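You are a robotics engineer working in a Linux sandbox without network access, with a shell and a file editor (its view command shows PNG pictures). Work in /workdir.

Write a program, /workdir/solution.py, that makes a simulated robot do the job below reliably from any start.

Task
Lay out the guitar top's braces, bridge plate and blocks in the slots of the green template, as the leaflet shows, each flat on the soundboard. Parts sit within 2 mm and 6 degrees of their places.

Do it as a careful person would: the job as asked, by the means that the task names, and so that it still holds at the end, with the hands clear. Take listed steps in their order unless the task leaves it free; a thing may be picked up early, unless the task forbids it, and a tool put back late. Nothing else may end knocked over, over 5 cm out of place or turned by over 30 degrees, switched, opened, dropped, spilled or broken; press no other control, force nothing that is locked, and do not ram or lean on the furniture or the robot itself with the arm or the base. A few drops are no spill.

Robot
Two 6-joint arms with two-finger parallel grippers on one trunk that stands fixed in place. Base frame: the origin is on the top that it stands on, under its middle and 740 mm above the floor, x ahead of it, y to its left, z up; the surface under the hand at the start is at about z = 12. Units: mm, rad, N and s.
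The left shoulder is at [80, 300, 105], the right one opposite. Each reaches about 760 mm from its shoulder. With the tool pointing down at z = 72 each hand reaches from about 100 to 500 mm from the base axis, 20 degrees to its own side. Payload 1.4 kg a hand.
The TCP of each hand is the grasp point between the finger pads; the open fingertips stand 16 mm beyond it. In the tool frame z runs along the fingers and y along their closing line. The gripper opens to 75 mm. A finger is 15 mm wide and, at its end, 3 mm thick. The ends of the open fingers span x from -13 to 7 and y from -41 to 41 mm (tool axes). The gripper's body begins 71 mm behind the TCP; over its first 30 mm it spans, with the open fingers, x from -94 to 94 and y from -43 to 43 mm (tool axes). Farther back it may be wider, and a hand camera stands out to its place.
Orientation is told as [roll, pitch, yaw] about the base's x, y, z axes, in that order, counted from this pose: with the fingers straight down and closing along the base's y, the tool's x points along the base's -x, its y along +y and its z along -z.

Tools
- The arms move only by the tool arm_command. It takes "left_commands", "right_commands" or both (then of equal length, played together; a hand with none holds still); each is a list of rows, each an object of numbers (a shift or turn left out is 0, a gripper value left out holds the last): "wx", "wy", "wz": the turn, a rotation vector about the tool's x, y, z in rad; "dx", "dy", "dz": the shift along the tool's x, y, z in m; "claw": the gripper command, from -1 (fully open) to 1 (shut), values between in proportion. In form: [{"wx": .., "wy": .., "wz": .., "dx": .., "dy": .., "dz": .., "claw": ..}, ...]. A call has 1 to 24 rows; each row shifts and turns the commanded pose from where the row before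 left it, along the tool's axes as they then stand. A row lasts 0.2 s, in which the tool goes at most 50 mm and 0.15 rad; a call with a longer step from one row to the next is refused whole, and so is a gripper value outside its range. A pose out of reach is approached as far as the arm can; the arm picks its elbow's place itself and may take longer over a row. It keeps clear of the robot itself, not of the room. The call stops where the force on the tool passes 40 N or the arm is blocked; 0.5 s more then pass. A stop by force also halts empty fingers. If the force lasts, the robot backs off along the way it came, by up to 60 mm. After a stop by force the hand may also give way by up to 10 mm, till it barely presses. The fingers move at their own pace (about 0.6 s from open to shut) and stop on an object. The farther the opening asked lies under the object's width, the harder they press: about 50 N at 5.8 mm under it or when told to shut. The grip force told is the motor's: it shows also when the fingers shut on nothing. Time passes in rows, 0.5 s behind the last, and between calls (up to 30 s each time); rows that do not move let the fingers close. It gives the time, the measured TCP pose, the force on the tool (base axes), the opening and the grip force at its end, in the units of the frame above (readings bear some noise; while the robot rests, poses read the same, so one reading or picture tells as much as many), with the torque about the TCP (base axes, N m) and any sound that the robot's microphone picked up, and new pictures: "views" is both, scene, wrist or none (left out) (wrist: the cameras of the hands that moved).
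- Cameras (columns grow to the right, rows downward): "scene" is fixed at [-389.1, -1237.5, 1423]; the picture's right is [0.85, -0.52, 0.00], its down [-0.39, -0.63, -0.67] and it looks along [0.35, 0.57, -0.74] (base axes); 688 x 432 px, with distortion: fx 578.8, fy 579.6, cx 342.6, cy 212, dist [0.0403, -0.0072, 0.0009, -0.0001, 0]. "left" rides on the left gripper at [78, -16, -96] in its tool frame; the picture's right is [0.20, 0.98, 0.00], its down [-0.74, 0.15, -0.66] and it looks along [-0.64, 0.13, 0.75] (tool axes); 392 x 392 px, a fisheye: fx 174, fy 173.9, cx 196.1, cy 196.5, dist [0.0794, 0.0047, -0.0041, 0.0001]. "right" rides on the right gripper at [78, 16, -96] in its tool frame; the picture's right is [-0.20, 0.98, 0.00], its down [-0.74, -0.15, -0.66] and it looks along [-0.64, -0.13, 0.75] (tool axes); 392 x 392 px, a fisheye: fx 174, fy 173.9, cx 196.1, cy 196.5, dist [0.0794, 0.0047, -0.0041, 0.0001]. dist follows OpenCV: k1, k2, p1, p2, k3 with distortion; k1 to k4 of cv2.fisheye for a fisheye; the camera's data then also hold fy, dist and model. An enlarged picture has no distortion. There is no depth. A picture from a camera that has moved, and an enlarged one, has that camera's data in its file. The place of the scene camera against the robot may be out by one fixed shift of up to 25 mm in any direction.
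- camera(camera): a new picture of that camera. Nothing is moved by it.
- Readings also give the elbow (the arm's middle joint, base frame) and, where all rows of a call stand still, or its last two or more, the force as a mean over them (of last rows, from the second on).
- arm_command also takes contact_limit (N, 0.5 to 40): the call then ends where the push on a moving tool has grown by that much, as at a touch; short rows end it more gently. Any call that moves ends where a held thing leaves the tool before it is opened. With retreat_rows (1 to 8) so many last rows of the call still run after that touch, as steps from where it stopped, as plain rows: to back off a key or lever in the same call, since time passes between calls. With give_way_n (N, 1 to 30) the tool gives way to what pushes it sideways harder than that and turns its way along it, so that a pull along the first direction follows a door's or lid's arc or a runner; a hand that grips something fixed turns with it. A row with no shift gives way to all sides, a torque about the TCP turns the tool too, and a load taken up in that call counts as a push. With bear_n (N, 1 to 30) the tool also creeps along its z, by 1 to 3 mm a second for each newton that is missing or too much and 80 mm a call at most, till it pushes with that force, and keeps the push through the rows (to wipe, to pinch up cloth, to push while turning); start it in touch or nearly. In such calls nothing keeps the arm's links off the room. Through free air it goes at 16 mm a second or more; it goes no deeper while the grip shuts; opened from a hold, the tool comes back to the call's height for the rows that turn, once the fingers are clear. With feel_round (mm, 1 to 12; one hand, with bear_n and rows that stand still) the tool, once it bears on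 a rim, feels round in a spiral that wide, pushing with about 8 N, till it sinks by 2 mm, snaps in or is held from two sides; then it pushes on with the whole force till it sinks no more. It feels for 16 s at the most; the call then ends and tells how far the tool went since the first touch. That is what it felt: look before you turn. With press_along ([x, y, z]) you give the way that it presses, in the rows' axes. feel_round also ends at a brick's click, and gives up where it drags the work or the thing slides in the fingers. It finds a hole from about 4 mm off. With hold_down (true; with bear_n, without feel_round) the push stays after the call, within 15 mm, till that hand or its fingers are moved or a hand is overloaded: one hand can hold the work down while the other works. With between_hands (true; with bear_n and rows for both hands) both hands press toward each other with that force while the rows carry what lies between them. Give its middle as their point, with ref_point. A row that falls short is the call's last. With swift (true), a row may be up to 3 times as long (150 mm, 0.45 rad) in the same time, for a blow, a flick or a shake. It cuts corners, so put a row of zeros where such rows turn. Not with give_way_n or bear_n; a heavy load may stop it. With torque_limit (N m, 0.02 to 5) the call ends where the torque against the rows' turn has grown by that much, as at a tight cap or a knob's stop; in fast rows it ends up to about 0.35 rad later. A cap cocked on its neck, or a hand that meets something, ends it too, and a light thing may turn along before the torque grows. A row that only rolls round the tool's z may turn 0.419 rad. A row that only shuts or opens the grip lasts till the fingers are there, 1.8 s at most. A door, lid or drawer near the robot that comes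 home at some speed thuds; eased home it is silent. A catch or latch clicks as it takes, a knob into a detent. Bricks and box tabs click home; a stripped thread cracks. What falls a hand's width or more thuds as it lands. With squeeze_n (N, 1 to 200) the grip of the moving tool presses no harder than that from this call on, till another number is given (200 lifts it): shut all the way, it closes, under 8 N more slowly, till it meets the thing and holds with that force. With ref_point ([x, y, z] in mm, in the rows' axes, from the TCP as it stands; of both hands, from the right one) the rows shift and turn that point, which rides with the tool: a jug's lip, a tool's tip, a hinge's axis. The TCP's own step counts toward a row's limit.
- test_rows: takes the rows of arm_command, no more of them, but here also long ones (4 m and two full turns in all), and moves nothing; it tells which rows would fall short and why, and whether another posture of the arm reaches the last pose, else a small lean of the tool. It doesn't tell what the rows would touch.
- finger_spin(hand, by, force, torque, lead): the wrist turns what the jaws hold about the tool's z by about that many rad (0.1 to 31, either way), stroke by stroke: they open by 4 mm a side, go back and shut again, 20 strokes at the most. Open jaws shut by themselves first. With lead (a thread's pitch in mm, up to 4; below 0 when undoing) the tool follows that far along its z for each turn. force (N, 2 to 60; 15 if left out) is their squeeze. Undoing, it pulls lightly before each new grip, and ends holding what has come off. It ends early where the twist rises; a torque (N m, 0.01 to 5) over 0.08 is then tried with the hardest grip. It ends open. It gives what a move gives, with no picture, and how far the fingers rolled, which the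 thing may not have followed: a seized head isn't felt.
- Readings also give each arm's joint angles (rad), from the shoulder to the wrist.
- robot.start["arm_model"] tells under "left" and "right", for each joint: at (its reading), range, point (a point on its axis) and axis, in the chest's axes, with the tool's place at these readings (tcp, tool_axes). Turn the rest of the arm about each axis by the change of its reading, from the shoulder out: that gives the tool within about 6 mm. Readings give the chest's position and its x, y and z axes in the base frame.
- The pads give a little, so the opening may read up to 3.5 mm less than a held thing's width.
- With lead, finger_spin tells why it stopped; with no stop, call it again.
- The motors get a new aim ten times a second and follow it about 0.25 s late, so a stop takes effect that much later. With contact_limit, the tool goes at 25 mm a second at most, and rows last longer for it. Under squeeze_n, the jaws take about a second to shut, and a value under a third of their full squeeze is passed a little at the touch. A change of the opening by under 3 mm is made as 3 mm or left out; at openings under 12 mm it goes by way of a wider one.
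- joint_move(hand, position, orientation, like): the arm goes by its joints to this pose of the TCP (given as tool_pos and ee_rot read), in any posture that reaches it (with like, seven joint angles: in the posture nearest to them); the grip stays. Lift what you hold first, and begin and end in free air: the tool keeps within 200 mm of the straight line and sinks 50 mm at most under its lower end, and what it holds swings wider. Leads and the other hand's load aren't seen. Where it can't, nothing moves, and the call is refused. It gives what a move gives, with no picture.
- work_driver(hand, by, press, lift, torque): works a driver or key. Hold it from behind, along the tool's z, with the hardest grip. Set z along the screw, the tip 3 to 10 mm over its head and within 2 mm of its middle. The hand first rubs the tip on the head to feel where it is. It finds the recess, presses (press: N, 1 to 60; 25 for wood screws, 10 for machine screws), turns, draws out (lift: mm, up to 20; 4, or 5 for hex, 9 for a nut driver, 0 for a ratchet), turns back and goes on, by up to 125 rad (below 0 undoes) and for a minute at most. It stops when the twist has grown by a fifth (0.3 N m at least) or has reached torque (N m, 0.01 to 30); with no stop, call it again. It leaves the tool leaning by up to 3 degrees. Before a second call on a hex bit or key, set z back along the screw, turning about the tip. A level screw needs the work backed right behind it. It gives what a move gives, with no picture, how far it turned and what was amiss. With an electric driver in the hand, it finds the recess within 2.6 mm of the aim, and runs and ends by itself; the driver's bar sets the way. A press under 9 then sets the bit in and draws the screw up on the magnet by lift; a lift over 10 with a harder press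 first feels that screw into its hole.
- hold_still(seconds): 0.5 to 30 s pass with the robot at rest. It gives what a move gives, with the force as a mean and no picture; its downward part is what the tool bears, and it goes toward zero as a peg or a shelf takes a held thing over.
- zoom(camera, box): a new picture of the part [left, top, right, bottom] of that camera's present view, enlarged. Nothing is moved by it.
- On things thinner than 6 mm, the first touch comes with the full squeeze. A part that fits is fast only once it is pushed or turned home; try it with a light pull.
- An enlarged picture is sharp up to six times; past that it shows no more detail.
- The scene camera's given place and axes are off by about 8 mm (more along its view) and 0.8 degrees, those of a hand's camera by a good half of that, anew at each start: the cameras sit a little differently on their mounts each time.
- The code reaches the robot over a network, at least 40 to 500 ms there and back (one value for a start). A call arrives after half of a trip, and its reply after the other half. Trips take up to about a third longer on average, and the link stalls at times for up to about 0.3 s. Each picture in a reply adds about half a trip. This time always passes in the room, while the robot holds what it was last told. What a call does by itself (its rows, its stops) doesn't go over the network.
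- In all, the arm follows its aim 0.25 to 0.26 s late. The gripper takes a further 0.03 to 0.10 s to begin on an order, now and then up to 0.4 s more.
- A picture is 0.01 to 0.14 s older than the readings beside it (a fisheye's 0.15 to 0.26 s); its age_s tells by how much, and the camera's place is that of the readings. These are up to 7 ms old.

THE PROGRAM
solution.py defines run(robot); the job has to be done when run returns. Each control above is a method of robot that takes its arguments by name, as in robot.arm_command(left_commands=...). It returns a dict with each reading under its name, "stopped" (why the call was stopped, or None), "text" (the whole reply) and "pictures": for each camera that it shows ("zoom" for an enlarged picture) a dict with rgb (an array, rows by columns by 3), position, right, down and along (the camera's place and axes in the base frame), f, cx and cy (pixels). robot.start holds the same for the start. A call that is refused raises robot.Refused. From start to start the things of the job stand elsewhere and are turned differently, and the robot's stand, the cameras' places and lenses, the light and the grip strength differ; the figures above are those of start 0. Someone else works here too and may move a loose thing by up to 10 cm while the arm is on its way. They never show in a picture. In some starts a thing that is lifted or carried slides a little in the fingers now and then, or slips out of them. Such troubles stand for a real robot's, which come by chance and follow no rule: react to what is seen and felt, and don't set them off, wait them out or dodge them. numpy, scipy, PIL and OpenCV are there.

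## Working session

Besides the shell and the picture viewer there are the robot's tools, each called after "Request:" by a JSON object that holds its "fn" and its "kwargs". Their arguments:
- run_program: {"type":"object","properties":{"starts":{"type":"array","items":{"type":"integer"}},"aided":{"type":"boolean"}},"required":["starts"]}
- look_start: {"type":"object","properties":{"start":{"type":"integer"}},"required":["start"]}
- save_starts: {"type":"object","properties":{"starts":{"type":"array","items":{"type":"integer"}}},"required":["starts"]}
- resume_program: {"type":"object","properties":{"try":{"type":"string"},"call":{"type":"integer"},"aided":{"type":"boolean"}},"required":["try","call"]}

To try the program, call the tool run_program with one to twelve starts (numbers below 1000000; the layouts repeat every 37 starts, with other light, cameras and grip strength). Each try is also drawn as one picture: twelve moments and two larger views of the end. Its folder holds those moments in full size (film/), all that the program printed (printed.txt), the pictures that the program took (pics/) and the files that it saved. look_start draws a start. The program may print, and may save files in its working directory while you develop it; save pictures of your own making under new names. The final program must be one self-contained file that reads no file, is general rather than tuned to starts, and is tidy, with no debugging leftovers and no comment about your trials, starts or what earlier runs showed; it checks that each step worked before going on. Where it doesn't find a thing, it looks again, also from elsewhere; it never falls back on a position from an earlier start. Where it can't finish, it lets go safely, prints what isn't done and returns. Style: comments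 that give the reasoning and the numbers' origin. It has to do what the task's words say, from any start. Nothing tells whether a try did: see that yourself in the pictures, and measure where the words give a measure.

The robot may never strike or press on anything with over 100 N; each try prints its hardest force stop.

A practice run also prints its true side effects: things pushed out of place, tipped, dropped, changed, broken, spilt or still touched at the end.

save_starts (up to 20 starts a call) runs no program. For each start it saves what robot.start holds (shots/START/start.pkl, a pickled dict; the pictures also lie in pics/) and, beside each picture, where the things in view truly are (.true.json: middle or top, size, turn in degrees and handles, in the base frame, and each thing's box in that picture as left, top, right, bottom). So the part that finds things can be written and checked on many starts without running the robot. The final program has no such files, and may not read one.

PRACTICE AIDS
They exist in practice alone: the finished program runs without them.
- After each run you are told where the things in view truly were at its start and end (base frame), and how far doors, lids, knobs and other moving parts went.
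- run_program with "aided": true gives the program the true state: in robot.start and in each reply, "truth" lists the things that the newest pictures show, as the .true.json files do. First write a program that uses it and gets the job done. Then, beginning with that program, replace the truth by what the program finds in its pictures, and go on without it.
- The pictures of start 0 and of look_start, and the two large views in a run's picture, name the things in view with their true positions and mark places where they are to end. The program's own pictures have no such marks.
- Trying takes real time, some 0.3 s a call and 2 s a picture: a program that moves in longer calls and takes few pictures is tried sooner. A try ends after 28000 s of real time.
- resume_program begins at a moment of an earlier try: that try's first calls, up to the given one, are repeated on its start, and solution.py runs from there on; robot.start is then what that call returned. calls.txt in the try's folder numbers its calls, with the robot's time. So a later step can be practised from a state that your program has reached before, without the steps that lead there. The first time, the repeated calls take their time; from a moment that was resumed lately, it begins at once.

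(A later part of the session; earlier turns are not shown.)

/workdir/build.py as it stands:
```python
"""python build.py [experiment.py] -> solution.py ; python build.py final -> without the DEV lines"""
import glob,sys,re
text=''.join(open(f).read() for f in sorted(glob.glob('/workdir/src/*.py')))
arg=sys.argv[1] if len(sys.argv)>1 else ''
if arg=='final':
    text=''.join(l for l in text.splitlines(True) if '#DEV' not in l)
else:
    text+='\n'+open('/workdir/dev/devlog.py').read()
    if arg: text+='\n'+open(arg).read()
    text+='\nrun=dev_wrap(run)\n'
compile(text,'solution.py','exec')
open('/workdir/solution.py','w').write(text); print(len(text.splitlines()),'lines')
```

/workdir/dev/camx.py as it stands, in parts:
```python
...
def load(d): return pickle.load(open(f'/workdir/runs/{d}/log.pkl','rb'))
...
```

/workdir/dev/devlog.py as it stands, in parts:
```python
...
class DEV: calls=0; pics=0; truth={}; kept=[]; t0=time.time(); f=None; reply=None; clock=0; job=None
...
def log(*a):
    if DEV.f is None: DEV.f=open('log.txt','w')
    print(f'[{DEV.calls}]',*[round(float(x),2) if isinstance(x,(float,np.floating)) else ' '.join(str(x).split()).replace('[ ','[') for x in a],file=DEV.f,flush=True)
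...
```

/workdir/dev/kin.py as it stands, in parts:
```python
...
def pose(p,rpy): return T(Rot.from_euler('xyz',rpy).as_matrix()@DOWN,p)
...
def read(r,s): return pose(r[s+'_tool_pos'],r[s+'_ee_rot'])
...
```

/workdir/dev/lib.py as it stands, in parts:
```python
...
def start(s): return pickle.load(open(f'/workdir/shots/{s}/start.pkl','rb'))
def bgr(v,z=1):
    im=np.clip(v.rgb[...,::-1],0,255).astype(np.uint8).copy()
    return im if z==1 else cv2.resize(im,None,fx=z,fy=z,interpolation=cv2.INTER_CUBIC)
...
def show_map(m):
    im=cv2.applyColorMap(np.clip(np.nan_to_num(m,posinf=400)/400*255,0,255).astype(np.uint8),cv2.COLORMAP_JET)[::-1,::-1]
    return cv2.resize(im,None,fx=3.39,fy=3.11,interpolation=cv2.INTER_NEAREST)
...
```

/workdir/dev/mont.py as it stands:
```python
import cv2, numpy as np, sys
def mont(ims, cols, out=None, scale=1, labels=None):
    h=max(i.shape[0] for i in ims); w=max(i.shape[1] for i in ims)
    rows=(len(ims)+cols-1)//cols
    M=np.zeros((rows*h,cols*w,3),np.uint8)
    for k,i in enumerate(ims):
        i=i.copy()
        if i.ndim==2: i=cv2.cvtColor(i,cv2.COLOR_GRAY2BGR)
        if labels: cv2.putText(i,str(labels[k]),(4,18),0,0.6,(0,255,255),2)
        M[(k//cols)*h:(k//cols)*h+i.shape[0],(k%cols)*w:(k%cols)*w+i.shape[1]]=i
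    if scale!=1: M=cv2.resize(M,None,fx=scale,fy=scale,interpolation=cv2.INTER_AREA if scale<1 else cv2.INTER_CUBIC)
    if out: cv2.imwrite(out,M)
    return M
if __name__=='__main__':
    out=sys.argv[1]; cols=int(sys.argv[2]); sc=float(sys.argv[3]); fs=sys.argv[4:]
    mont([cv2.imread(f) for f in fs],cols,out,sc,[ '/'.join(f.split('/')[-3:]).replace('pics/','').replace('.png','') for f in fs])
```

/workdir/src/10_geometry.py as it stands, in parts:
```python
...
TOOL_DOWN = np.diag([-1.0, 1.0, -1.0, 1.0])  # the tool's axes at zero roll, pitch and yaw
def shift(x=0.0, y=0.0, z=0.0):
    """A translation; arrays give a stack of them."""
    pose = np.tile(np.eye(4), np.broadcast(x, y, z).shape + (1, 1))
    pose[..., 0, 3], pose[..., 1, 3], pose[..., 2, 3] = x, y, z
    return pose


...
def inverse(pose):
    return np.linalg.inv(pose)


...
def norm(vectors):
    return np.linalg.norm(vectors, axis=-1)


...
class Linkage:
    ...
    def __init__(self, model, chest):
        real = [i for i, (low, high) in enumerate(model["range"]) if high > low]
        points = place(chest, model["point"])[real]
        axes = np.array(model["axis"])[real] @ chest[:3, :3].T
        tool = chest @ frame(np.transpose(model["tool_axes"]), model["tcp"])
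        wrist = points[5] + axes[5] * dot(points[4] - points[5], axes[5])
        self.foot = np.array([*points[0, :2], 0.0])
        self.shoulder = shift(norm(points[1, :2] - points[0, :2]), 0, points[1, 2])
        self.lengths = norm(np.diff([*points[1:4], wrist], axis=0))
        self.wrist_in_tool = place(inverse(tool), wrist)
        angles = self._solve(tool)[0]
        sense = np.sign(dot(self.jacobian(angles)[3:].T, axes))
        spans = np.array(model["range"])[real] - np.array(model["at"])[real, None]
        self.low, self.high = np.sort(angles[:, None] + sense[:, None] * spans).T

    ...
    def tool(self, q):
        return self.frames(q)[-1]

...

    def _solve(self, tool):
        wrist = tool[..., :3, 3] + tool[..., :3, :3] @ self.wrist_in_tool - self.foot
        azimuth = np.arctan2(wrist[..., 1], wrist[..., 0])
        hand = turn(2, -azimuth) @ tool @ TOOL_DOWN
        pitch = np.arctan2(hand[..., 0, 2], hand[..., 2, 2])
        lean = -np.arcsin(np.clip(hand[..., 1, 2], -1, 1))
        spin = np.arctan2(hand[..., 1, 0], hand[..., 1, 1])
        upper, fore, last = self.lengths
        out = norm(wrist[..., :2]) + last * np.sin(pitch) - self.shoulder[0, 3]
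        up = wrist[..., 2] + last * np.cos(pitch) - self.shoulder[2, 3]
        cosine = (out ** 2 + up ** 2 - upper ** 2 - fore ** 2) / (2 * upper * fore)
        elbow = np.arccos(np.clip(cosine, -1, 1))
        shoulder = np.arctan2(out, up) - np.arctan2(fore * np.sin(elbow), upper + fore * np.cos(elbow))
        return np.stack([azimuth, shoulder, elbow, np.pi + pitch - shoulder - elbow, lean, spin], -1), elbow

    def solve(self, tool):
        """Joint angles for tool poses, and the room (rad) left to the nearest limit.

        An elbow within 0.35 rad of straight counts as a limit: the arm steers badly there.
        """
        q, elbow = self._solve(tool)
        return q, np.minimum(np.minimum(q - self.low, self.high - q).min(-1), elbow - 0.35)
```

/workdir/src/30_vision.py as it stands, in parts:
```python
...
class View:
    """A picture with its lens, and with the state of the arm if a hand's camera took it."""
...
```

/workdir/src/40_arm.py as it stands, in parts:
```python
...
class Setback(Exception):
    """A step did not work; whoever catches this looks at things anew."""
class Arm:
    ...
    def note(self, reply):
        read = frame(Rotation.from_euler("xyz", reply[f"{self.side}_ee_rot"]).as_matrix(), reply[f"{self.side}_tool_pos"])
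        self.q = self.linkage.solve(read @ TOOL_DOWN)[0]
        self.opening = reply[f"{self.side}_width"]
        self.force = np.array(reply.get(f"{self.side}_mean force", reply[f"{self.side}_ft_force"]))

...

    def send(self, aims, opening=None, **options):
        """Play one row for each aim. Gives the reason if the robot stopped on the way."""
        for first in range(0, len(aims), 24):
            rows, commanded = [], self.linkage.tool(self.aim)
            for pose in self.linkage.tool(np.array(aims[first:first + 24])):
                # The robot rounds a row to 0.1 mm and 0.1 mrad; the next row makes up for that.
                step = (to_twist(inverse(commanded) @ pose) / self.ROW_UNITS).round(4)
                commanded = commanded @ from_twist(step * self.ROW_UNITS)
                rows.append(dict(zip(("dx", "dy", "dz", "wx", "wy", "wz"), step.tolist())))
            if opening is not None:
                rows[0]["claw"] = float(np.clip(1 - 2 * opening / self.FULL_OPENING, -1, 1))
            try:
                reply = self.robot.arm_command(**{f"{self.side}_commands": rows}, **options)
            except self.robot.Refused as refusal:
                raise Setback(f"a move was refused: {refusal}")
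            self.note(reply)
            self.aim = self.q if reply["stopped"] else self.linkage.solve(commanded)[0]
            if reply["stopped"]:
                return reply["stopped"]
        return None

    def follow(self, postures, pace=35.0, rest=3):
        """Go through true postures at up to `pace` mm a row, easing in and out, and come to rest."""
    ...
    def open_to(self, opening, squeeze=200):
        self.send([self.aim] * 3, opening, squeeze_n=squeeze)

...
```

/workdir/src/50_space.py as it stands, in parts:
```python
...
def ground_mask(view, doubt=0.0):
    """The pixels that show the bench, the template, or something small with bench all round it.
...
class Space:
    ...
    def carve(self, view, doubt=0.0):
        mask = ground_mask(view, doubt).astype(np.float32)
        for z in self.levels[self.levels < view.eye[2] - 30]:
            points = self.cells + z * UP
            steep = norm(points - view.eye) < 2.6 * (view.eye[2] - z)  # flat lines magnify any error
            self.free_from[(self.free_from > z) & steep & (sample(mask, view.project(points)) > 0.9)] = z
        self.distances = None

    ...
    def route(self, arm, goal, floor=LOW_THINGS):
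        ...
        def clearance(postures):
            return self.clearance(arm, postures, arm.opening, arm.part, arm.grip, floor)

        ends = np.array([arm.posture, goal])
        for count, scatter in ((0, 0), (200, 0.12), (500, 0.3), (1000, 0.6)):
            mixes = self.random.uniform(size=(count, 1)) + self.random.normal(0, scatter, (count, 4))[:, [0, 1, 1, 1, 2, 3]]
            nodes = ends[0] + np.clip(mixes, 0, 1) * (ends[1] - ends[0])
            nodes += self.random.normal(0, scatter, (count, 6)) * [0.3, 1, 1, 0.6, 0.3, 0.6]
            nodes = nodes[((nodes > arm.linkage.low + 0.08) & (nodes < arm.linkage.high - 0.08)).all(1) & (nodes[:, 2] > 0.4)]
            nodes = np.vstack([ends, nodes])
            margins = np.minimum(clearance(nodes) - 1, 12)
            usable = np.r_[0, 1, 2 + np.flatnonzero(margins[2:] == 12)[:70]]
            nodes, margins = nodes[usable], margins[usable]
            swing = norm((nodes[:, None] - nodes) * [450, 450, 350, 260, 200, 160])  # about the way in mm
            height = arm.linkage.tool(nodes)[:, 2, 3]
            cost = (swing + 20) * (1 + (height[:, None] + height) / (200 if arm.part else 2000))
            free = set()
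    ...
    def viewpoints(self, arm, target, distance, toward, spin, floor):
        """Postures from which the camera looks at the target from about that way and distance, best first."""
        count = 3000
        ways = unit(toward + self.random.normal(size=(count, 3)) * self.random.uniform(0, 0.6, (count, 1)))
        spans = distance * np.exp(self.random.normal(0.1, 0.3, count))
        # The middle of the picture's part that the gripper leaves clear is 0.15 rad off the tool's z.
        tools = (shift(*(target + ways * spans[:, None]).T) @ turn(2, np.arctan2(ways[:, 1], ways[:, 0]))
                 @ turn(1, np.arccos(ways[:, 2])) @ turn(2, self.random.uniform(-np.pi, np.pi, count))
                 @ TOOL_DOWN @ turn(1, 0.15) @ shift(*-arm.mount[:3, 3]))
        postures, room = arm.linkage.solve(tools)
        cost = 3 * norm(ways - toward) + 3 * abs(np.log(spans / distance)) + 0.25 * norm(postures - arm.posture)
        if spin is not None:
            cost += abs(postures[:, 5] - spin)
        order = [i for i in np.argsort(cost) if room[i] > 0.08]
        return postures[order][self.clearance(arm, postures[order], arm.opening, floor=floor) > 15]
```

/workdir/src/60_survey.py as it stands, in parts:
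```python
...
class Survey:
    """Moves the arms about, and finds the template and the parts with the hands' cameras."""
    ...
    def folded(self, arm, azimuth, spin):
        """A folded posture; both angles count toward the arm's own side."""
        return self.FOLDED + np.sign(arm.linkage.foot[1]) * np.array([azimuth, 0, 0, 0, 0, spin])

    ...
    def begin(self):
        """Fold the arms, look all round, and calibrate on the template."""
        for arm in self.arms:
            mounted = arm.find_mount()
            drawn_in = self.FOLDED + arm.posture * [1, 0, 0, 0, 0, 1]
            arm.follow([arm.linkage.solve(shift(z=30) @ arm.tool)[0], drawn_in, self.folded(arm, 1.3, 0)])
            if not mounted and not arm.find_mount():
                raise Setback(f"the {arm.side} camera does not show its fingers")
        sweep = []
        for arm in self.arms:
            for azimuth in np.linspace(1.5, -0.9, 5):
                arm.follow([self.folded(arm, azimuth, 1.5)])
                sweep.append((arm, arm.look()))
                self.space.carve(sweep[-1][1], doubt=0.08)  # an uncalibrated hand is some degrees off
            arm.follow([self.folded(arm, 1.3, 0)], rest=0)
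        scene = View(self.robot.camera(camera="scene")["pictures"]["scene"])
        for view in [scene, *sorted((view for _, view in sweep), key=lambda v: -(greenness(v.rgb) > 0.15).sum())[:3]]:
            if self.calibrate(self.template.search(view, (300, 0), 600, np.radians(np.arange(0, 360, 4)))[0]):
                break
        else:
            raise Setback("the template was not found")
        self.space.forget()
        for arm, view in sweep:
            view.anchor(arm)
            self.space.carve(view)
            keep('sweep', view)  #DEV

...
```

```bash
cd /workdir/runs; cat 012_start4/log.txt; grep -hE "sight|cal|no |not|end:|Trace" 012_start{36,32,19}/log.txt
```

```text
[6] mount left 1.0 [0.72 -3.43 -1.12 -0.37 -0.29 -0.68]
[13] mount right 0.98 [-2.42 -3.12 1.68 0.69 -0.31 0.17]
[39] sight right 0.92 443 [6.86 -2.79 2.05 0.96 1.86 1.47]
[41] sight right 0.95 807 [-4.18 0.54 4.15 0.32 1.18 -0.12]
[43] sight right 0.96 431 [0.85 0.42 -1.13 -0.54 0.31 -0.77]
[45] sight right 0.91 581 [0.81 -1.94 0.05 -0.5 -0.01 -0.08]
[49] sight left 0.97 334 [32.37 -6.69 25.56 0.38 -5.94 -1.3 ]
[51] sight left 0.9 550 [3.14 -1.28 0.78 0.39 -0.48 -0.17]
[54] sight left 0.93 511 [1.1 0.87 7.8 0.69 -0.6 0.53]
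[56] sight left 0.89 309 [-0.29 -0.75 -0.08 -0.65 -0.05 0.1 ]
[56] cal [297.15 -176.98 18.9 -1.56] [[6.67 13.95 3.25 70.88 51.22 7.49 -0.11 -0.68 -0.01 -7.93 -8.65 3.37] [26.08 3.63 -0.22 30.53 -27.02 8.38 -0.62 0.59 -0.12 0.91 -2.93 -3.73]]
[57] 13
[59] sight left 0.9 458 [-1.69 -1.8 -1.42 -0.37 0.03 -0.21]
[61] sight left 0.95 889 [1.84 -1.75 0.42 -0.16 -0.17 -0.23]
[64] lower cross brace [29.57 116.63 241.78] 2.92
[67] end block [-109.95 34.34 236.9 ] 2.48
[70] short finger brace [-93.53 67.03 239.34] 2.79
[73] flat brace [-24.23 111.15 236.87] 2.5
[76] neck block [-97.77 6.73 218.61] 2.85
[79] transverse bar [-5.57 128. 246.71] 3.31
[82] long finger brace [-103.26 -45.81 231.85] 2.46
[85] sight right 0.94 652 [-1.91 -2.04 -1.13 0.01 0.2 0.31]
[87] sight right 0.98 702 [3.16 -1.93 -2.35 -0.45 -0.59 0.05]
[90] short finger brace [-91.71 72.18 230.9 ] 2.33
[93] bridge plate [-124.55 -0.51 250.8 ] 2.4
[96] long finger brace [-69.8 97.23 236.56] 2.1
[99] upper cross brace [113.92 22.96 230.74] 2.7
[102] short tone bar [-65.92 -14.41 245. ] 2.3
[105] long tone bar [-118.86 36.82 243.58] 2.49
[105] cal [297.41 -178.27 18.95 -1.56] [[7.31 23.04 -11.77 76.55 50.43 5.46 0.11 -1.19 -0.21 -6.49 -9.68 5.01] [17.18 3.59 -1.97 30.75 -23.52 9.18 -0.53 0.96 -0.22 2.02 -1.55 -5.18]]
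[105] end: pics 59 clock 208.1 real 110.39 cpu 9.06
[37] no place to look from
[37] no place to look from
[37] no place to look from
[37] no place to look from
[37] no place to look from
[37] no place to look from
[37] no place to look from
[37] no place to look from
[37] no place to look from
[37] no place to look from
[37] no place to look from
[37] no place to look from
[37] no place to look from
[37] no place to look from
[37] no place to look from
[37] no place to look from
[37] Traceback (most recent call last): File "solution.py", line 1037, in wrapped try: fn(Spy(robot)) ~~^^^^^^^^^^^^ File "solution.py", line 1051, in run S=Survey(robot); S.begin(); sp=S.space ~~~~~~~^^ File "solution.py", line 966, in begin raise Setback("the template was not found") <run_path>.Setback: the template was not found
[37] end: pics 20 clock 38.5 real 56.54 cpu 29.97
[41] sight left 0.95 386 [-0.87 -1.65 -1.97 1.58 -0.57 -2.52]
[45] sight left 0.93 799 [3.66 -1.68 -1.84 -0.42 0.18 0.18]
[49] sight left 0.9 317 [-1.1 -1.51 0.49 0.1 0.09 0.21]
[53] no place to look from
[53] no place to look from
[53] no place to look from
[53] no place to look from
[53] no place to look from
[56] no place to look from
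[61] no place to look from
[67] no place to look from
[70] no place to look from
[70] no place to look from
[70] no place to look from
[70] no place to look from
[70] no place to look from
[70] no place to look from
[70] no place to look from
[70] no place to look from
[70] no place to look from
[70] Traceback (most recent call last): File "solution.py", line 1037, in wrapped try: fn(Spy(robot)) ~~^^^^^^^^^^^^ File "solution.py", line 1051, in run S=Survey(robot); S.begin(); sp=S.space ~~~~~~~^^ File "solution.py", line 966, in begin raise Setback("the template was not found") <run_path>.Setback: the template was not found
[70] end: pics 23 clock 158.7 real 115.4 cpu 43.11
[39] sight right 0.94 239 [12.28 -5.84 -0.8 0.91 1.31 -1.46]
[39] no place to look from
[39] no place to look from
[39] no place to look from
[39] no place to look from
[39] no place to look from
[39] no place to look from
[39] no place to look from
[39] no place to look from
[39] no place to look from
[39] no place to look from
[39] no place to look from
[39] no place to look from
[39] no place to look from
[39] no place to look from
[39] no place to look from
[39] no place to look from
[39] no place to look from
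[39] no place to look from
[39] no place to look from
[39] Traceback (most recent call last): File "solution.py", line 1037, in wrapped try: fn(Spy(robot)) ~~^^^^^^^^^^^^ File "solution.py", line 1051, in run S=Survey(robot); S.begin(); sp=S.space ~~~~~~~^^ File "solution.py", line 966, in begin raise Setback("the template was not found") <run_path>.Setback: the template was not found
[39] end: pics 21 clock 56.6 real 76.83 cpu 41.59
```

```bash
cd /workdir/dev; grep -E "STOP|stopp|SOUND" ../runs/012_start32/log.txt; sed -n '13,52p' ../runs/012_start32/calls.txt | awk '{printf "%s:%s:%s ",$1,$2,substr($4,1,3)}'; cat >> lib.py <<'E'
class FakeRobot:
    class Refused(Exception): pass
    def __init__(s,st): s.start=st
def rstart(run): return pickle.load(open(glob.glob(f'/workdir/runs/{run}')[0]+'/start.pkl','rb'))
E
cat > v1.py <<'E'
from lib import *
rows=[]
for run in('012_start32','012_start36','012_start19'):
    S=Survey(FakeRobot(rstart(run))); ims=[]
    for arm in S.arms:
        for f in sorted(glob.glob(f'../runs/{run}/pics/*_{arm.side}.png'))[1:6]:
            p=json.load(open(f[:-3]+'json')); p['rgb']=cv2.imread(f)[...,::-1]
            arm.q=arm.linkage.solve(View(p).pose@inverse(arm.mount))[0]; arm.opening=10
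            v=View(p,arm); S.space.carve(v,.08)
            im=bgr(v); cv2.drawContours(im,cv2.findContours(ground_mask(v).astype(np.uint8),0,1)[0],-1,(0,0,255),2); ims.append(im)
    a=mont(ims,5,None,.55); rows.append(np.hstack([a,cv2.resize(show_map(S.space.free_from),(700,a.shape[0]))]))
cv2.imwrite('../view/a.png',np.vstack(rows))
E
rm ../view/a.png; python v1.py
```

```text
[51] STOPPED stopped in row 14 (left hand): the arm was blocked; the commanded pose is now the measured one
[68] STOPPED stopped in row 5 (right hand): the force on the tool passed its limit at 51 N (the readings are from after the stop); the commanded pose is now the measured one
13:12.8:zoo 14:14.7:arm 15:19.0:arm 16:19.3:cam 17:22.2:arm 18:22.5:cam 19:23.6:arm 20:23.9:cam 21:25.4:arm 22:25.7:cam 23:27.0:arm 24:27.2:cam 25:30.2:arm 26:34.5:arm 27:34.8:cam 28:37.7:arm 29:38.0:cam 30:39.1:arm 31:39.3:cam 32:40.9:arm 33:41.1:cam 34:42.6:arm 35:42.8:cam 36:45.8:arm 37:46.1:cam 38:51.6:arm 39:56.8:arm 40:57.7:arm 41:57.9:zoo 42:64.1:arm 43:65.0:arm 44:69.3:arm 45:69.6:zoo 46:75.0:arm 47:77.3:arm 48:82.2:arm 49:82.5:zoo 50:88.3:arm 51:91.8:arm 52:96.3:arm 
```

View /workdir/view/a.png

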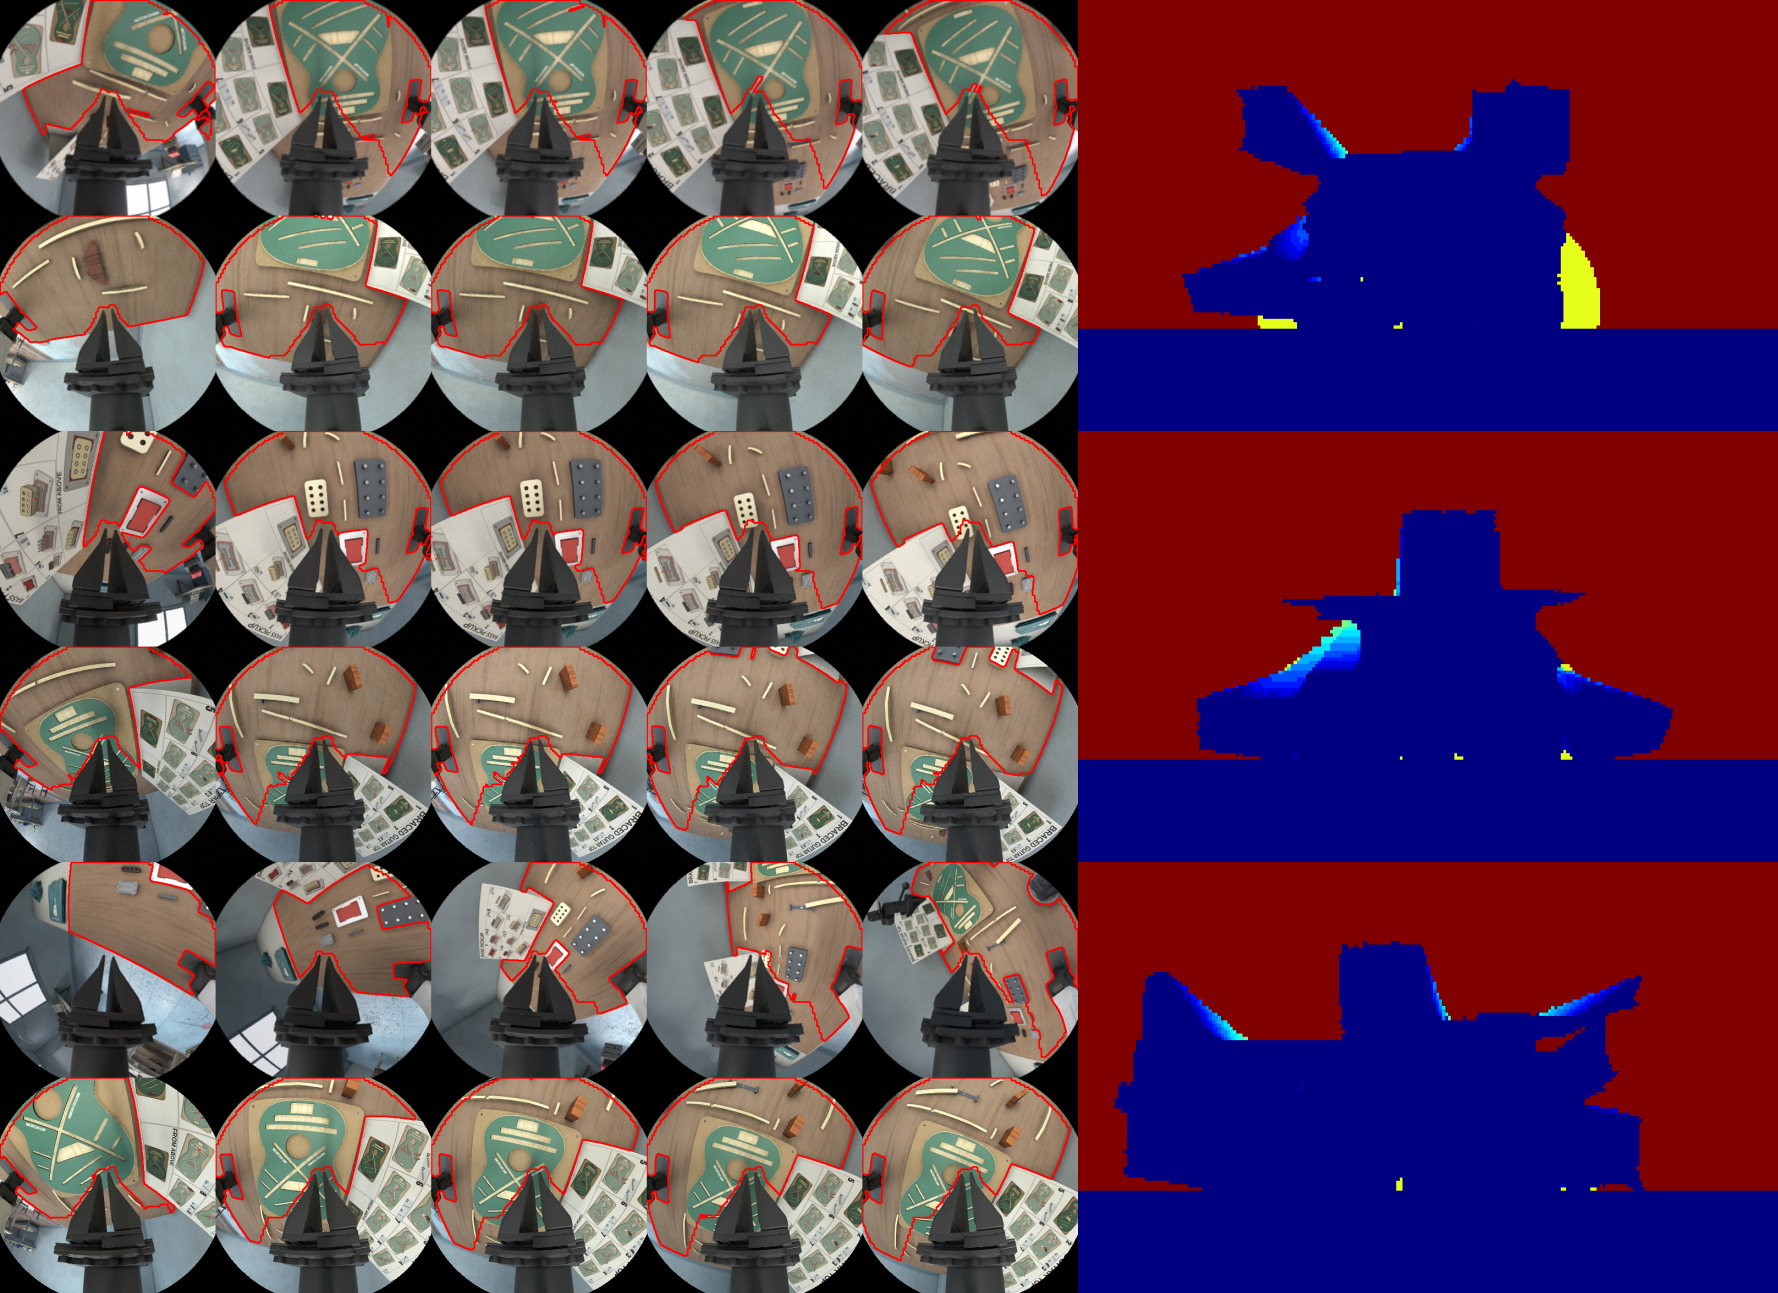

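```bash
cd /workdir; cat > dev/e7.py <<'E'
def run(robot):
    S=Survey(robot)
    for arm in S.arms:
        arm.open_to(10)
        drawn_in = S.FOLDED + arm.posture * [1, 0, 0, 0, 0, 1]
        arm.follow([arm.linkage.solve(shift(z=30) @ arm.tool)[0], drawn_in, S.folded(arm, 1.3, 0)])
        log(DEV.reply['text']); log(list(DEV.reply)); log(arm.q,arm.aim)
E
python build.py dev/e7.py
```

```text
1050 lines
```

Request:
{"fn": "run_program", "kwargs": {"starts": [36], "aided": true}}

```text
start 36: the program ran to its end; ended at 5 s after 4 calls; force stops 0; side effects: none; picture: runs/013_start36/film.png
truly, at the start (base frame, mm): lower cross brace middle [370.0, -172.0, 8.0], turned -12.0 degrees; upper cross brace middle [345.0, -707.0, 8.0], turned -1.0 degrees; transverse bar middle [126.0, -144.0, 8.0], turned -77.0 degrees; flat brace middle [281.0, -106.0, 11.0], turned -5.0 degrees; long tone bar middle [301.0, -743.0, 7.0], turned -5.0 degrees; short tone bar middle [87.0, -640.0, 7.0], turned 121.0 degrees; long finger brace middle [428.0, -28.0, 6.0], turned 76.0 degrees; short finger brace middle [362.0, -17.0, 6.0], turned 141.0 degrees; long finger brace middle [351.0, -894.0, 6.0], turned -107.0 degrees; short finger brace middle [164.0, -612.0, 6.0], turned -3.0 degrees; bridge plate middle [419.0, -797.0, 10.0], turned 0.0 degrees; neck block middle [608.0, -162.0, 29.0], turned 172.0 degrees; end block middle [479.0, -35.0, 33.0], turned 27.0 degrees; maple spacer middle [359.0, 185.0, 5.0], turned -93.0 degrees; pole piece middle [299.0, 195.0, 19.0], turned -90.0 degrees; leaflet middle [588.0, 330.0, 133.0], turned -90.0 degrees
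truly, at the end (base frame, mm): lower cross brace middle [370.0, -172.0, 8.0], turned -12.0 degrees; upper cross brace middle [345.0, -707.0, 8.0], turned -1.0 degrees; transverse bar middle [126.0, -144.0, 8.0], turned -77.0 degrees; flat brace middle [281.0, -106.0, 11.0], turned -5.0 degrees; long tone bar middle [301.0, -743.0, 7.0], turned -5.0 degrees; short tone bar middle [87.0, -640.0, 7.0], turned 121.0 degrees; long finger brace middle [428.0, -28.0, 6.0], turned 76.0 degrees; short finger brace middle [362.0, -17.0, 6.0], turned 141.0 degrees; long finger brace middle [351.0, -894.0, 6.0], turned -107.0 degrees; short finger brace middle [164.0, -612.0, 6.0], turned -3.0 degrees; bridge plate middle [419.0, -797.0, 10.0], turned 0.0 degrees; neck block middle [608.0, -162.0, 29.0], turned 172.0 degrees; end block middle [479.0, -35.0, 33.0], turned 27.0 degrees; maple spacer middle [359.0, 185.0, 5.0], turned -93.0 degrees; leaflet middle [588.0, 330.0, 133.0], turned -90.0 degrees; pole piece middle [299.0, 195.0, 19.0], turned -90.0 degrees
```

```bash
cd /workdir/runs; head -3 013_start36/log.txt
```

```text
[2] clock: 2.6 left_tool_pos: [400.4, 296.1, 156.1] left_ee_rot: [-0.008, -0.026, 0.007] left_ft_force: [0.1, -0.2, -2.8] left_torque: [0.01, -0.02, 0.02] left_width: 10.2 left_grip_force: 0.1 left_joint angles: [0.005, 0.435, 0.0, 1.164, 1.515, 1.562, 0.012] left_elbow: [191.0, 298.8, 344.0] left hand out of reach, approached as far as the arm can: row 2 (row 2: joint 4 at its end (1 is at the shoulder); short by 7.0 mm and 0.0 rad) right_tool_pos: [399.3, -297.2, 130.7] right_ee_rot: [0.007, -0.007, -0.007] right_ft_force: [-0.5, -0.8, 0.6] right_torque: [0.01, 0.01, 0.01] right_width: 75.1 right_grip_force: 0.1 right_joint angles: [0.003, 0.433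, 0.0, 1.272, 1.429, 1.564, 0.01] right_elbow: [191.0, -298.9, 344.9] left joints allow a turn about the tool's z of: [2.094, -2.094] chest position: [-0.1, -0.1, 104.8] chest axes: [[1.0, 0.0, 0.0], [0.0, 1.0, 0.0], [0.0, 0.0, 1.0]]
[2] ['stopped', 'text', 'clock', 'left_tool_pos', 'left_ee_rot', 'left_ft_force', 'left_torque', 'left_width', 'left_grip_force', 'left_joint angles', 'left_elbow', 'left hand out of reach, approached as far as the arm can', 'right_tool_pos', 'right_ee_rot', 'right_ft_force', 'right_torque', 'right_width', 'right_grip_force', 'right_joint angles', 'right_elbow', "left joints allow a turn about the tool's z of", 'chest position', 'chest axes', 'truth', 'pictures']
[2] [-0.01 0.44 0.92 1.76 -0.01 0.01] [1.3 -0.55 1.35 1.68 -0. -0. ]
```

```bash
cd /workdir; python - <<'E'
p='src/40_arm.py'; s=open(p).read()
a=s.index("            self.aim = self.q if reply"); b=s.index("        return None\n\n    def follow")
s=s[:a]+'''            stopped = reply["stopped"] or next((reply[key] for key in reply if "out of reach" in key), None)
            if not stopped and norm((self.linkage.tool(self.q) - commanded)[:3, 3]) > 20:
                stopped = "the hand is far from its aim"
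            self.aim = self.q if stopped else self.linkage.solve(commanded)[0]
            if stopped:
                log('stop', stopped)  #DEV
                return stopped
'''+s[b:]
s=s.replace('''        for first in range(0, len(aims), 24):
''','''        if self.linkage.solve(self.linkage.tool(aims[-1]))[1] < -0.01:
            raise Setback(f"the {self.side} arm does not reach that far")
        for first in range(0, len(aims), 24):
''')
s=s.replace('''    def send(self''','''    def solve(self, tool):
        """True postures for true tool poses, and the room left to the limits, which go by the readings."""
        return self.linkage.solve(tool, self.zero)

    def send(self''')
open(p,'w').write(s)
p='src/10_geometry.py'; s=open(p).read()
a=s.index("    def solve(self, tool):")
s=s[:a]+'''    def room(self, q):
        """The angle left to the nearest limit. A nearly straight elbow counts as one: it steers badly."""
        return np.minimum(np.minimum(q - self.low, self.high - q).min(-1), q[..., 2] - 0.3)
'''
s=s.replace("def _solve(self, tool):",'def solve(self, tool):\n        """Joint angles for tool poses; for those out of reach the elbow comes out straight."""').replace("self._solve(tool)[0]","self.solve(tool)").replace("lean, spin], -1), elbow","lean, spin], -1)")
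open(p,'w').write(s)
p='src/40_arm.py'; s=open(p).read()
s=s.replace("        return self.linkage.solve(tool, self.zero)","        postures = self.linkage.solve(tool)\n        return postures, self.linkage.room(postures - self.zero)")
s=s.replace("self.linkage.solve(self.linkage.tool(aims[-1]))[1] < -0.01","self.linkage.room(aims[-1]) < -0.01").replace("self.linkage.solve(commanded)[0]","self.linkage.solve(commanded)").replace("self.linkage.solve(read @ TOOL_DOWN)[0]","self.linkage.solve(read @ TOOL_DOWN)")
open(p,'w').write(s)
p='src/50_space.py'; s=open(p).read()
s=s.replace("nodes[((nodes > arm.linkage.low + 0.08) & (nodes < arm.linkage.high - 0.08)).all(1) & (nodes[:, 2] > 0.4)]","nodes[arm.linkage.room(nodes - arm.zero) > 0.06]").replace("postures, room = arm.linkage.solve(tools)","postures, room = arm.solve(tools)").replace("room[i] > 0.08","room[i] > 0.06")
open(p,'w').write(s)
p='src/60_survey.py'; s=open(p).read()
s=s.replace("arm.follow([arm.linkage.solve(shift(z=30) @ arm.tool)[0], drawn_in, self.folded(arm, 1.3, 0)])","arm.follow([drawn_in, self.folded(arm, 1.3, 0)])")
s=s.replace("return self.FOLDED + np.sign","return self.FOLDED + arm.zero + np.sign")
open(p,'w').write(s)
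E
python build.py dev/e6.py
```

```text
1079 lines
```

Request:
{"fn": "run_program", "kwargs": {"starts": [36,32,19,7], "aided": true}}

```text
start 36: the program ran to its end; ended at 177 s after 107 calls; force stops 0; side effects: none; picture: runs/014_start36/film.png
truly, at the start (base frame, mm): lower cross brace middle [370.0, -172.0, 8.0], turned -12.0 degrees; upper cross brace middle [345.0, -707.0, 8.0], turned -1.0 degrees; transverse bar middle [126.0, -144.0, 8.0], turned -77.0 degrees; flat brace middle [281.0, -106.0, 11.0], turned -5.0 degrees; long tone bar middle [301.0, -743.0, 7.0], turned -5.0 degrees; short tone bar middle [87.0, -640.0, 7.0], turned 121.0 degrees; long finger brace middle [428.0, -28.0, 6.0], turned 76.0 degrees; short finger brace middle [362.0, -17.0, 6.0], turned 141.0 degrees; long finger brace middle [351.0, -894.0, 6.0], turned -107.0 degrees; short finger brace middle [164.0, -612.0, 6.0], turned -3.0 degrees; bridge plate middle [419.0, -797.0, 10.0], turned 0.0 degrees; neck block middle [608.0, -162.0, 29.0], turned 172.0 degrees; end block middle [479.0, -35.0, 33.0], turned 27.0 degrees; maple spacer middle [359.0, 185.0, 5.0], turned -93.0 degrees; pole piece middle [299.0, 195.0, 19.0], turned -90.0 degrees; leaflet middle [588.0, 330.0, 133.0], turned -90.0 degrees
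truly, at the end (base frame, mm): lower cross brace middle [370.0, -172.0, 8.0], turned -12.0 degrees; upper cross brace middle [345.0, -707.0, 8.0], turned -1.0 degrees; transverse bar middle [126.0, -144.0, 8.0], turned -77.0 degrees; flat brace middle [281.0, -106.0, 11.0], turned -5.0 degrees; long tone bar middle [301.0, -743.0, 7.0], turned -5.0 degrees; short tone bar middle [87.0, -640.0, 7.0], turned 121.0 degrees; long finger brace middle [428.0, -28.0, 6.0], turned 76.0 degrees; short finger brace middle [362.0, -17.0, 6.0], turned 141.0 degrees; long finger brace middle [351.0, -894.0, 6.0], turned -107.0 degrees; short finger brace middle [164.0, -612.0, 6.0], turned -3.0 degrees; bridge plate middle [419.0, -797.0, 10.0], turned 0.0 degrees; neck block middle [608.0, -162.0, 29.0], turned 172.0 degrees; end block middle [479.0, -35.0, 33.0], turned 27.0 degrees; leaflet middle [624.0, -470.0, 133.0], turned -89.0 degrees; pickup base plate middle [254.0, 495.0, 18.0], turned -90.0 degrees; maple spacer middle [359.0, 85.0, 5.0], turned -87.0 degrees

start 32: the program ran to its end; ended at 210 s after 108 calls; force stops 0; side effects: none; picture: runs/014_start32/film.png
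truly, at the start (base frame, mm): lower cross brace middle [350.0, 331.0, 8.0], turned -5.0 degrees; upper cross brace middle [446.0, -157.0, 8.0], turned 179.0 degrees; transverse bar middle [439.0, 373.0, 8.0], turned -3.0 degrees; flat brace middle [245.0, 457.0, 7.0], turned -4.0 degrees; long tone bar middle [231.0, -201.0, 7.0], turned 3.0 degrees; short tone bar middle [482.0, -330.0, 7.0], turned -4.0 degrees; short finger brace middle [149.0, 257.0, 6.0], turned 93.0 degrees; long finger brace middle [375.0, -241.0, 6.0], turned -95.0 degrees; short finger brace middle [533.0, -211.0, 6.0], turned -73.0 degrees; bridge plate middle [419.0, -247.0, 10.0], turned 0.0 degrees; neck block middle [361.0, 497.0, 29.0], turned 111.0 degrees; end block middle [432.0, 496.0, 33.0], turned -45.0 degrees; leaflet middle [624.0, 103.0, 133.0], turned -86.0 degrees; pole piece middle [299.0, 625.0, 19.0], turned -90.0 degrees; maple spacer middle [359.0, 635.0, 5.0], turned -87.0 degrees; pole piece middle [254.0, 625.0, 19.0], turned -90.0 degrees
truly, at the end (base frame, mm): lower cross brace middle [350.0, 331.0, 8.0], turned -5.0 degrees; upper cross brace middle [446.0, -157.0, 8.0], turned 179.0 degrees; transverse bar middle [439.0, 373.0, 8.0], turned -3.0 degrees; flat brace middle [245.0, 457.0, 7.0], turned -4.0 degrees; long tone bar middle [231.0, -201.0, 7.0], turned 3.0 degrees; short tone bar middle [482.0, -330.0, 7.0], turned -4.0 degrees; long finger brace middle [97.0, 463.0, 6.0], turned 145.0 degrees; short finger brace middle [149.0, 257.0, 6.0], turned 93.0 degrees; long finger brace middle [375.0, -241.0, 6.0], turned -95.0 degrees; short finger brace middle [533.0, -211.0, 6.0], turned -73.0 degrees; bridge plate middle [419.0, -247.0, 10.0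], turned 0.0 degrees; neck block middle [361.0, 497.0, 29.0], turned 111.0 degrees; end block middle [432.0, 496.0, 33.0], turned -45.0 degrees; pole piece middle [254.0, 625.0, 19.0], turned -90.0 degrees; pole piece middle [254.0, 665.0, 19.0], turned -90.0 degrees; pole piece middle [299.0, 625.0, 19.0], turned -90.0 degrees

start 19: the program ran to its end; ended at 190 s after 107 calls; force stops 0; side effects: none; picture: runs/014_start19/film.png
truly, at the start (base frame, mm): lower cross brace middle [257.0, -2.0, 8.0], turned 1.0 degrees; upper cross brace middle [181.0, -550.0, 8.0], turned 87.0 degrees; transverse bar middle [580.0, 165.0, 8.0], turned 86.0 degrees; flat brace middle [194.0, 65.0, 8.0], turned 17.0 degrees; long tone bar middle [508.0, -604.0, 7.0], turned -63.0 degrees; short tone bar middle [296.0, -589.0, 7.0], turned -16.0 degrees; long finger brace middle [357.0, 186.0, 6.0], turned 64.0 degrees; short finger brace middle [418.0, 5.0, 6.0], turned -93.0 degrees; long finger brace middle [244.0, -688.0, 6.0], turned 137.0 degrees; short finger brace middle [397.0, -706.0, 6.0], turned -158.0 degrees; bridge plate middle [424.0, -594.0, 10.0], turned -2.0 degrees; neck block middle [463.0, 10.0, 29.0], turned -8.0 degrees; end block middle [434.0, 144.0, 33.0], turned -24.0 degrees; pickup cover middle [429.0, 340.0, 12.0], turned -95.0 degrees; maple spacer middle [359.0, 285.0, 5.0], turned -87.0 degrees; pole piece middle [299.0, 315.0, 19.0], turned -90.0 degrees
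truly, at the end (base frame, mm): lower cross brace middle [257.0, -2.0, 8.0], turned 1.0 degrees; upper cross brace middle [181.0, -550.0, 8.0], turned 87.0 degrees; transverse bar middle [580.0, 165.0, 8.0], turned 86.0 degrees; flat brace middle [194.0, 65.0, 8.0], turned 17.0 degrees; long tone bar middle [508.0, -604.0, 7.0], turned -63.0 degrees; short tone bar middle [296.0, -589.0, 7.0], turned -16.0 degrees; long finger brace middle [357.0, 186.0, 6.0], turned 64.0 degrees; short finger brace middle [418.0, 5.0, 6.0], turned -93.0 degrees; long finger brace middle [244.0, -688.0, 6.0], turned 137.0 degrees; short finger brace middle [397.0, -706.0, 6.0], turned -158.0 degrees; bridge plate middle [424.0, -594.0, 10.0], turned -2.0 degrees; neck block middle [463.0, 10.0, 29.0], turned -8.0 degrees; end block middle [434.0, 144.0, 33.0], turned -24.0 degrees; pole piece middle [254.0, 395.0, 19.0], turned -90.0 degrees; bar magnet middle [247.0, 530.0, 5.0], turned -86.0 degrees; pole piece middle [254.0, 355.0, 19.0], turned -90.0 degrees

start 7: the program ran to its end; ended at 182 s after 108 calls; force stops 0; side effects: none; picture: runs/014_start7/film.png
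truly, at the start (base frame, mm): lower cross brace middle [256.0, -82.0, 8.0], turned -3.0 degrees; upper cross brace middle [95.0, -588.0, 8.0], turned 90.0 degrees; transverse bar middle [190.0, 73.0, 8.0], turned -19.0 degrees; flat brace middle [343.0, -33.0, 3.0], turned 1.0 degrees; long tone bar middle [371.0, -672.0, 7.0], turned 82.0 degrees; short tone bar middle [285.0, -739.0, 7.0], turned 89.0 degrees; long finger brace middle [640.0, -62.0, 6.0], turned -63.0 degrees; short finger brace middle [297.0, -117.0, 6.0], turned 13.0 degrees; long finger brace middle [100.0, -788.0, 6.0], turned 107.0 degrees; short finger brace middle [48.0, -604.0, 6.0], turned -165.0 degrees; bridge plate middle [419.0, -697.0, 10.0], turned 0.0 degrees; neck block middle [508.0, 110.0, 29.0], turned 103.0 degrees; end block middle [466.0, 28.0, 33.0], turned -36.0 degrees; pickup cover middle [429.0, 240.0, 12.0], turned -95.0 degrees; maple spacer middle [359.0, 285.0, 5.0], turned -93.0 degrees; pole piece middle [299.0, 295.0, 19.0], turned -90.0 degrees
truly, at the end (base frame, mm): lower cross brace middle [256.0, -82.0, 8.0], turned -3.0 degrees; upper cross brace middle [95.0, -588.0, 8.0], turned 90.0 degrees; transverse bar middle [190.0, 73.0, 8.0], turned -19.0 degrees; flat brace middle [343.0, -33.0, 3.0], turned 1.0 degrees; long tone bar middle [371.0, -672.0, 7.0], turned 82.0 degrees; short tone bar middle [285.0, -739.0, 7.0], turned 89.0 degrees; long finger brace middle [640.0, -62.0, 6.0], turned -63.0 degrees; short finger brace middle [297.0, -117.0, 6.0], turned 13.0 degrees; long finger brace middle [100.0, -788.0, 6.0], turned 107.0 degrees; short finger brace middle [48.0, -604.0, 6.0], turned -165.0 degrees; bridge plate middle [419.0, -697.0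, 10.0], turned 0.0 degrees; neck block middle [508.0, 110.0, 29.0], turned 103.0 degrees; end block middle [466.0, 28.0, 33.0], turned -36.0 degrees; maple spacer middle [359.0, 185.0, 5.0], turned -87.0 degrees; pickup cover middle [429.0, 240.0, 12.0], turned -95.0 degrees; bar magnet middle [247.0, 430.0, 5.0], turned -86.0 degrees
```

```bash
cd /workdir/runs; grep -hE "sight|cal|no |not|end:|Trace|stop" 014_start{36,32,19,7}/log.txt | uniq | cut -c1-250
```

```text
[39] sight right 0.9 401 [12.87 -21.77 -6.63 -2.07 1.25 -0.26]
[42] sight right 0.92 633 [7.37 0.32 1.27 -1.04 -0.75 -0.55]
[45] sight right 0.9 446 [0.79 -1.36 2.17 -0.19 0.16 -0.05]
[47] sight right 0.91 602 [0.24 -2.19 -0.1 0.1 0.02 0.06]
[51] sight left 0.97 203 [7.6 -21.58 -1.28 -2.19 -1.12 -1.85]
[53] sight left 0.81 342 [1.45 0.11 2.6 -0.2 -0.4 0.03]
[56] sight left 0.91 446 [0.05 -1.48 3.75 0.53 0.3 0.22]
[59] sight left 0.9 595 [-0.91 -0.24 -0.33 -0.05 -0.13 0.11]
[59] cal [366.97 -425.09 19.01 -1.55] [[-0.32 7.55 -5.47 1.9 45.97 -4.15 0.24 -0.62 0.02 -7.88 -6.11 3.65] [6.35 -4.46 -3.54 -36.75 15.89 -19.15 -0.69 -0.16 -0.24 5.47 -3.79 1.77]]
[62] sight left 0.87 496 [-0.62 1.25 -2.29 0.25 0.44 -0.12]
[62] no place to look from
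[66] sight right 0.93 643 [-1.66 -0.33 0.17 0.42 0.15 -0.17]
[68] sight right 0.97 778 [0.85 -0.63 1.07 0.19 -0.21 -0.3 ]
[107] cal [366.97 -425.26 19.06 -1.56] [[2.06 6.75 -4.45 0.58 40.55 -7.95 0.31 -0.66 0.08 -7.67 -5.55 3.98] [6.8 0.7 -8.19 -34.15 13.75 -24.08 -0.58 0.06 -0.32 6. -5.08 0.5 ]]
[107] end: pics 58 clock 176.8 real 104.52 cpu 9.89
[39] sight left 0.73 391 [-0.18 -6.14 -0.72 0.48 -0.39 -2.45]
[41] sight left 0.82 592 [0.5 1.69 0.11 0.58 0.2 0.11]
[44] sight left 0.88 566 [3.06 -0.41 4.86 0.31 -1.12 0.43]
[46] sight left 0.84 606 [-1.82 -0.73 1.24 -0.36 -0.09 -0.03]
[49] sight right 0.9 349 [-2.09 2.05 -0.21 -2.74 0.88 -1.89]
[51] sight right 0.93 783 [-2.9 -0.13 14.9 1.61 1.08 0.06]
[54] sight right 0.84 332 [-1.8 5.25 0.4 -0.53 0.38 -0.45]
[56] sight right 0.96 731 [0.18 -4.13 -2.25 -0.14 0.44 0.35]
[56] cal [354.08 123.33 18.78 -1.56] [[14.66 -2.02 1.88 14.62 -6.22 5.09 -0.39 -0.06 0.14 -5.88 -3.38 0.18] [8.22 15.56 -15.37 -2.42 3.63 55.21 -0.38 0.52 -0.2 7.51 -5.04 -4.94]]
[60] sight left 0.86 460 [0.74 -2.13 -3.07 -0.01 0.08 -0.43]
[62] sight left 0.93 731 [1.67 -0.65 0.18 -0.18 -0.29 -0.28]
[88] sight right 0.93 690 [-1.88 -1.34 0.89 -0.24 0.49 0.07]
[90] sight right 0.98 677 [1.84 -0.88 -2.35 -0.31 -0. 0.13]
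[108] cal [354.26 122.93 18.79 -1.56] [[17.23 0.67 -2.24 16.44 -8.26 5.49 -0.37 -0.38 0.09 -6.88 -4.42 2.09] [7.87 16.19 -16.54 -0.58 1.62 53.64 -0.33 0.59 -0.36 5.79 -6.68 -5.29]]
[108] end: pics 59 clock 209.2 real 116.97 cpu 9.37
[39] sight right 0.92 347 [10.27 -6.34 0.46 0.63 1.03 -1.39]
[41] sight right 0.96 787 [-1.76 1.7 2.51 0.08 0. -0.16]
[44] sight right 0.91 308 [2.3 0.17 0.31 0.26 -0.71 -0.43]
[46] sight right 0.92 568 [-0.19 -1.6 -0.2 -0.43 0.02 0.25]
[50] sight left 0.83 528 [-9.83 -2.86 -6.95 -0.67 0.88 -3.66]
[52] sight left 0.82 450 [2.69 1.22 1.86 0.69 0.03 -0.1 ]
[55] sight left 0.94 465 [-2.34 3.56 3.86 0.25 0.12 0.4 ]
[57] sight left 0.91 629 [-2.03 3.26 0.32 -0.25 -0.18 0.07]
[57] cal [352.52 -241.03 18.95 -1.61] [[-28.28 3.36 -0.79 -41.4 11.36 62.03 -1.4 -0.86 -0.2 -8.02 -6.38 2.42] [-32.66 -5.52 3.53 17.02 -14.91 -6.73 -0.34 -0.07 -0.12 2.39 1.44 0.74]]
[60] sight left 0.93 740 [-1.5 -0.45 -0.04 -0.32 -0.06 -0.13]
[63] sight left 0.93 608 [-0.2 2.41 -0.45 0.03 -0.3 0.23]
[84] sight right 0.94 640 [-2.2 -3.56 -0.19 -0.15 0.55 -0.14]
[86] sight right 0.99 698 [2.16 0.87 0.54 0.33 -0.22 -0.42]
[107] cal [352.2 -241.62 18.96 -1.61] [[-31.27 6.6 -5.74 -39.53 12.64 61.5 -1.12 -0.52 -0.28 -7.81 -5.67 1.19] [-34.46 -3. 3.81 16.66 -16.7 -7.42 -0.42 0.32 -0.54 2.8 -0.49 -1.64]]
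[107] end: pics 59 clock 189.7 real 110.88 cpu 9.67
[39] sight right 0.87 384 [25.57 0.07 -1.59 -0.27 2.38 -2.96]
[41] sight right 0.94 637 [3.8 -2.25 2.97 1.72 0.56 -0.04]
[44] sight right 0.89 258 [3.45 -1.57 -3.4 -1.06 -1.24 -0.33]
[46] sight right 0.91 601 [-0.8 -2.34 -0.73 -0.56 0.35 0.2 ]
[50] sight left 0.92 321 [8.53 -7.55 20.02 2.44 -3.23 -2.7 ]
[52] sight left 0.82 423 [1.5 -0.25 0.94 0.4 -0.12 -0.05]
[55] sight left 0.95 570 [-4.18 2.89 3.32 0.55 0. 0.37]
[57] sight left 0.9 354 [-1.71 1.97 -0.89 -0.13 -0.12 0.45]
[57] cal [355.69 -328.39 18.92 -1.56] [[11.66 17.65 -5.92 39.42 24.24 45.73 -1.09 -0.33 0.19 -6.98 -2.16 0.5 ] [26.31 -1.85 -2.35 4.07 -13.33 83.61 -0.11 -0.85 -0.2 0.02 2.99 2.18]]
[60] sight left 0.95 661 [-0.46 -2.55 -0.9 0.05 -0.06 -0.4 ]
[63] sight left 0.95 488 [0.07 1.97 -0.15 -0.21 -0.26 0.21]
[75] sight right 0.93 630 [-3.26 -1.31 -0.48 0.04 0.37 -0.04]
[77] sight right 0.92 730 [2.57 1.15 0.03 0.05 -0.61 -0.34]
[108] cal [355.83 -327.1 18.9 -1.56] [[11.55 12.06 2.54 36.34 26.43 47.84 -0.41 -0.17 0.19 -6.86 -2.72 -0.46] [29.4 0.49 -3.44 5.12 -14.23 83.32 -0.41 -0.55 -0.22 0.48 2.12 1.13]]
[108] end: pics 59 clock 181.4 real 107.02 cpu 10.03
```

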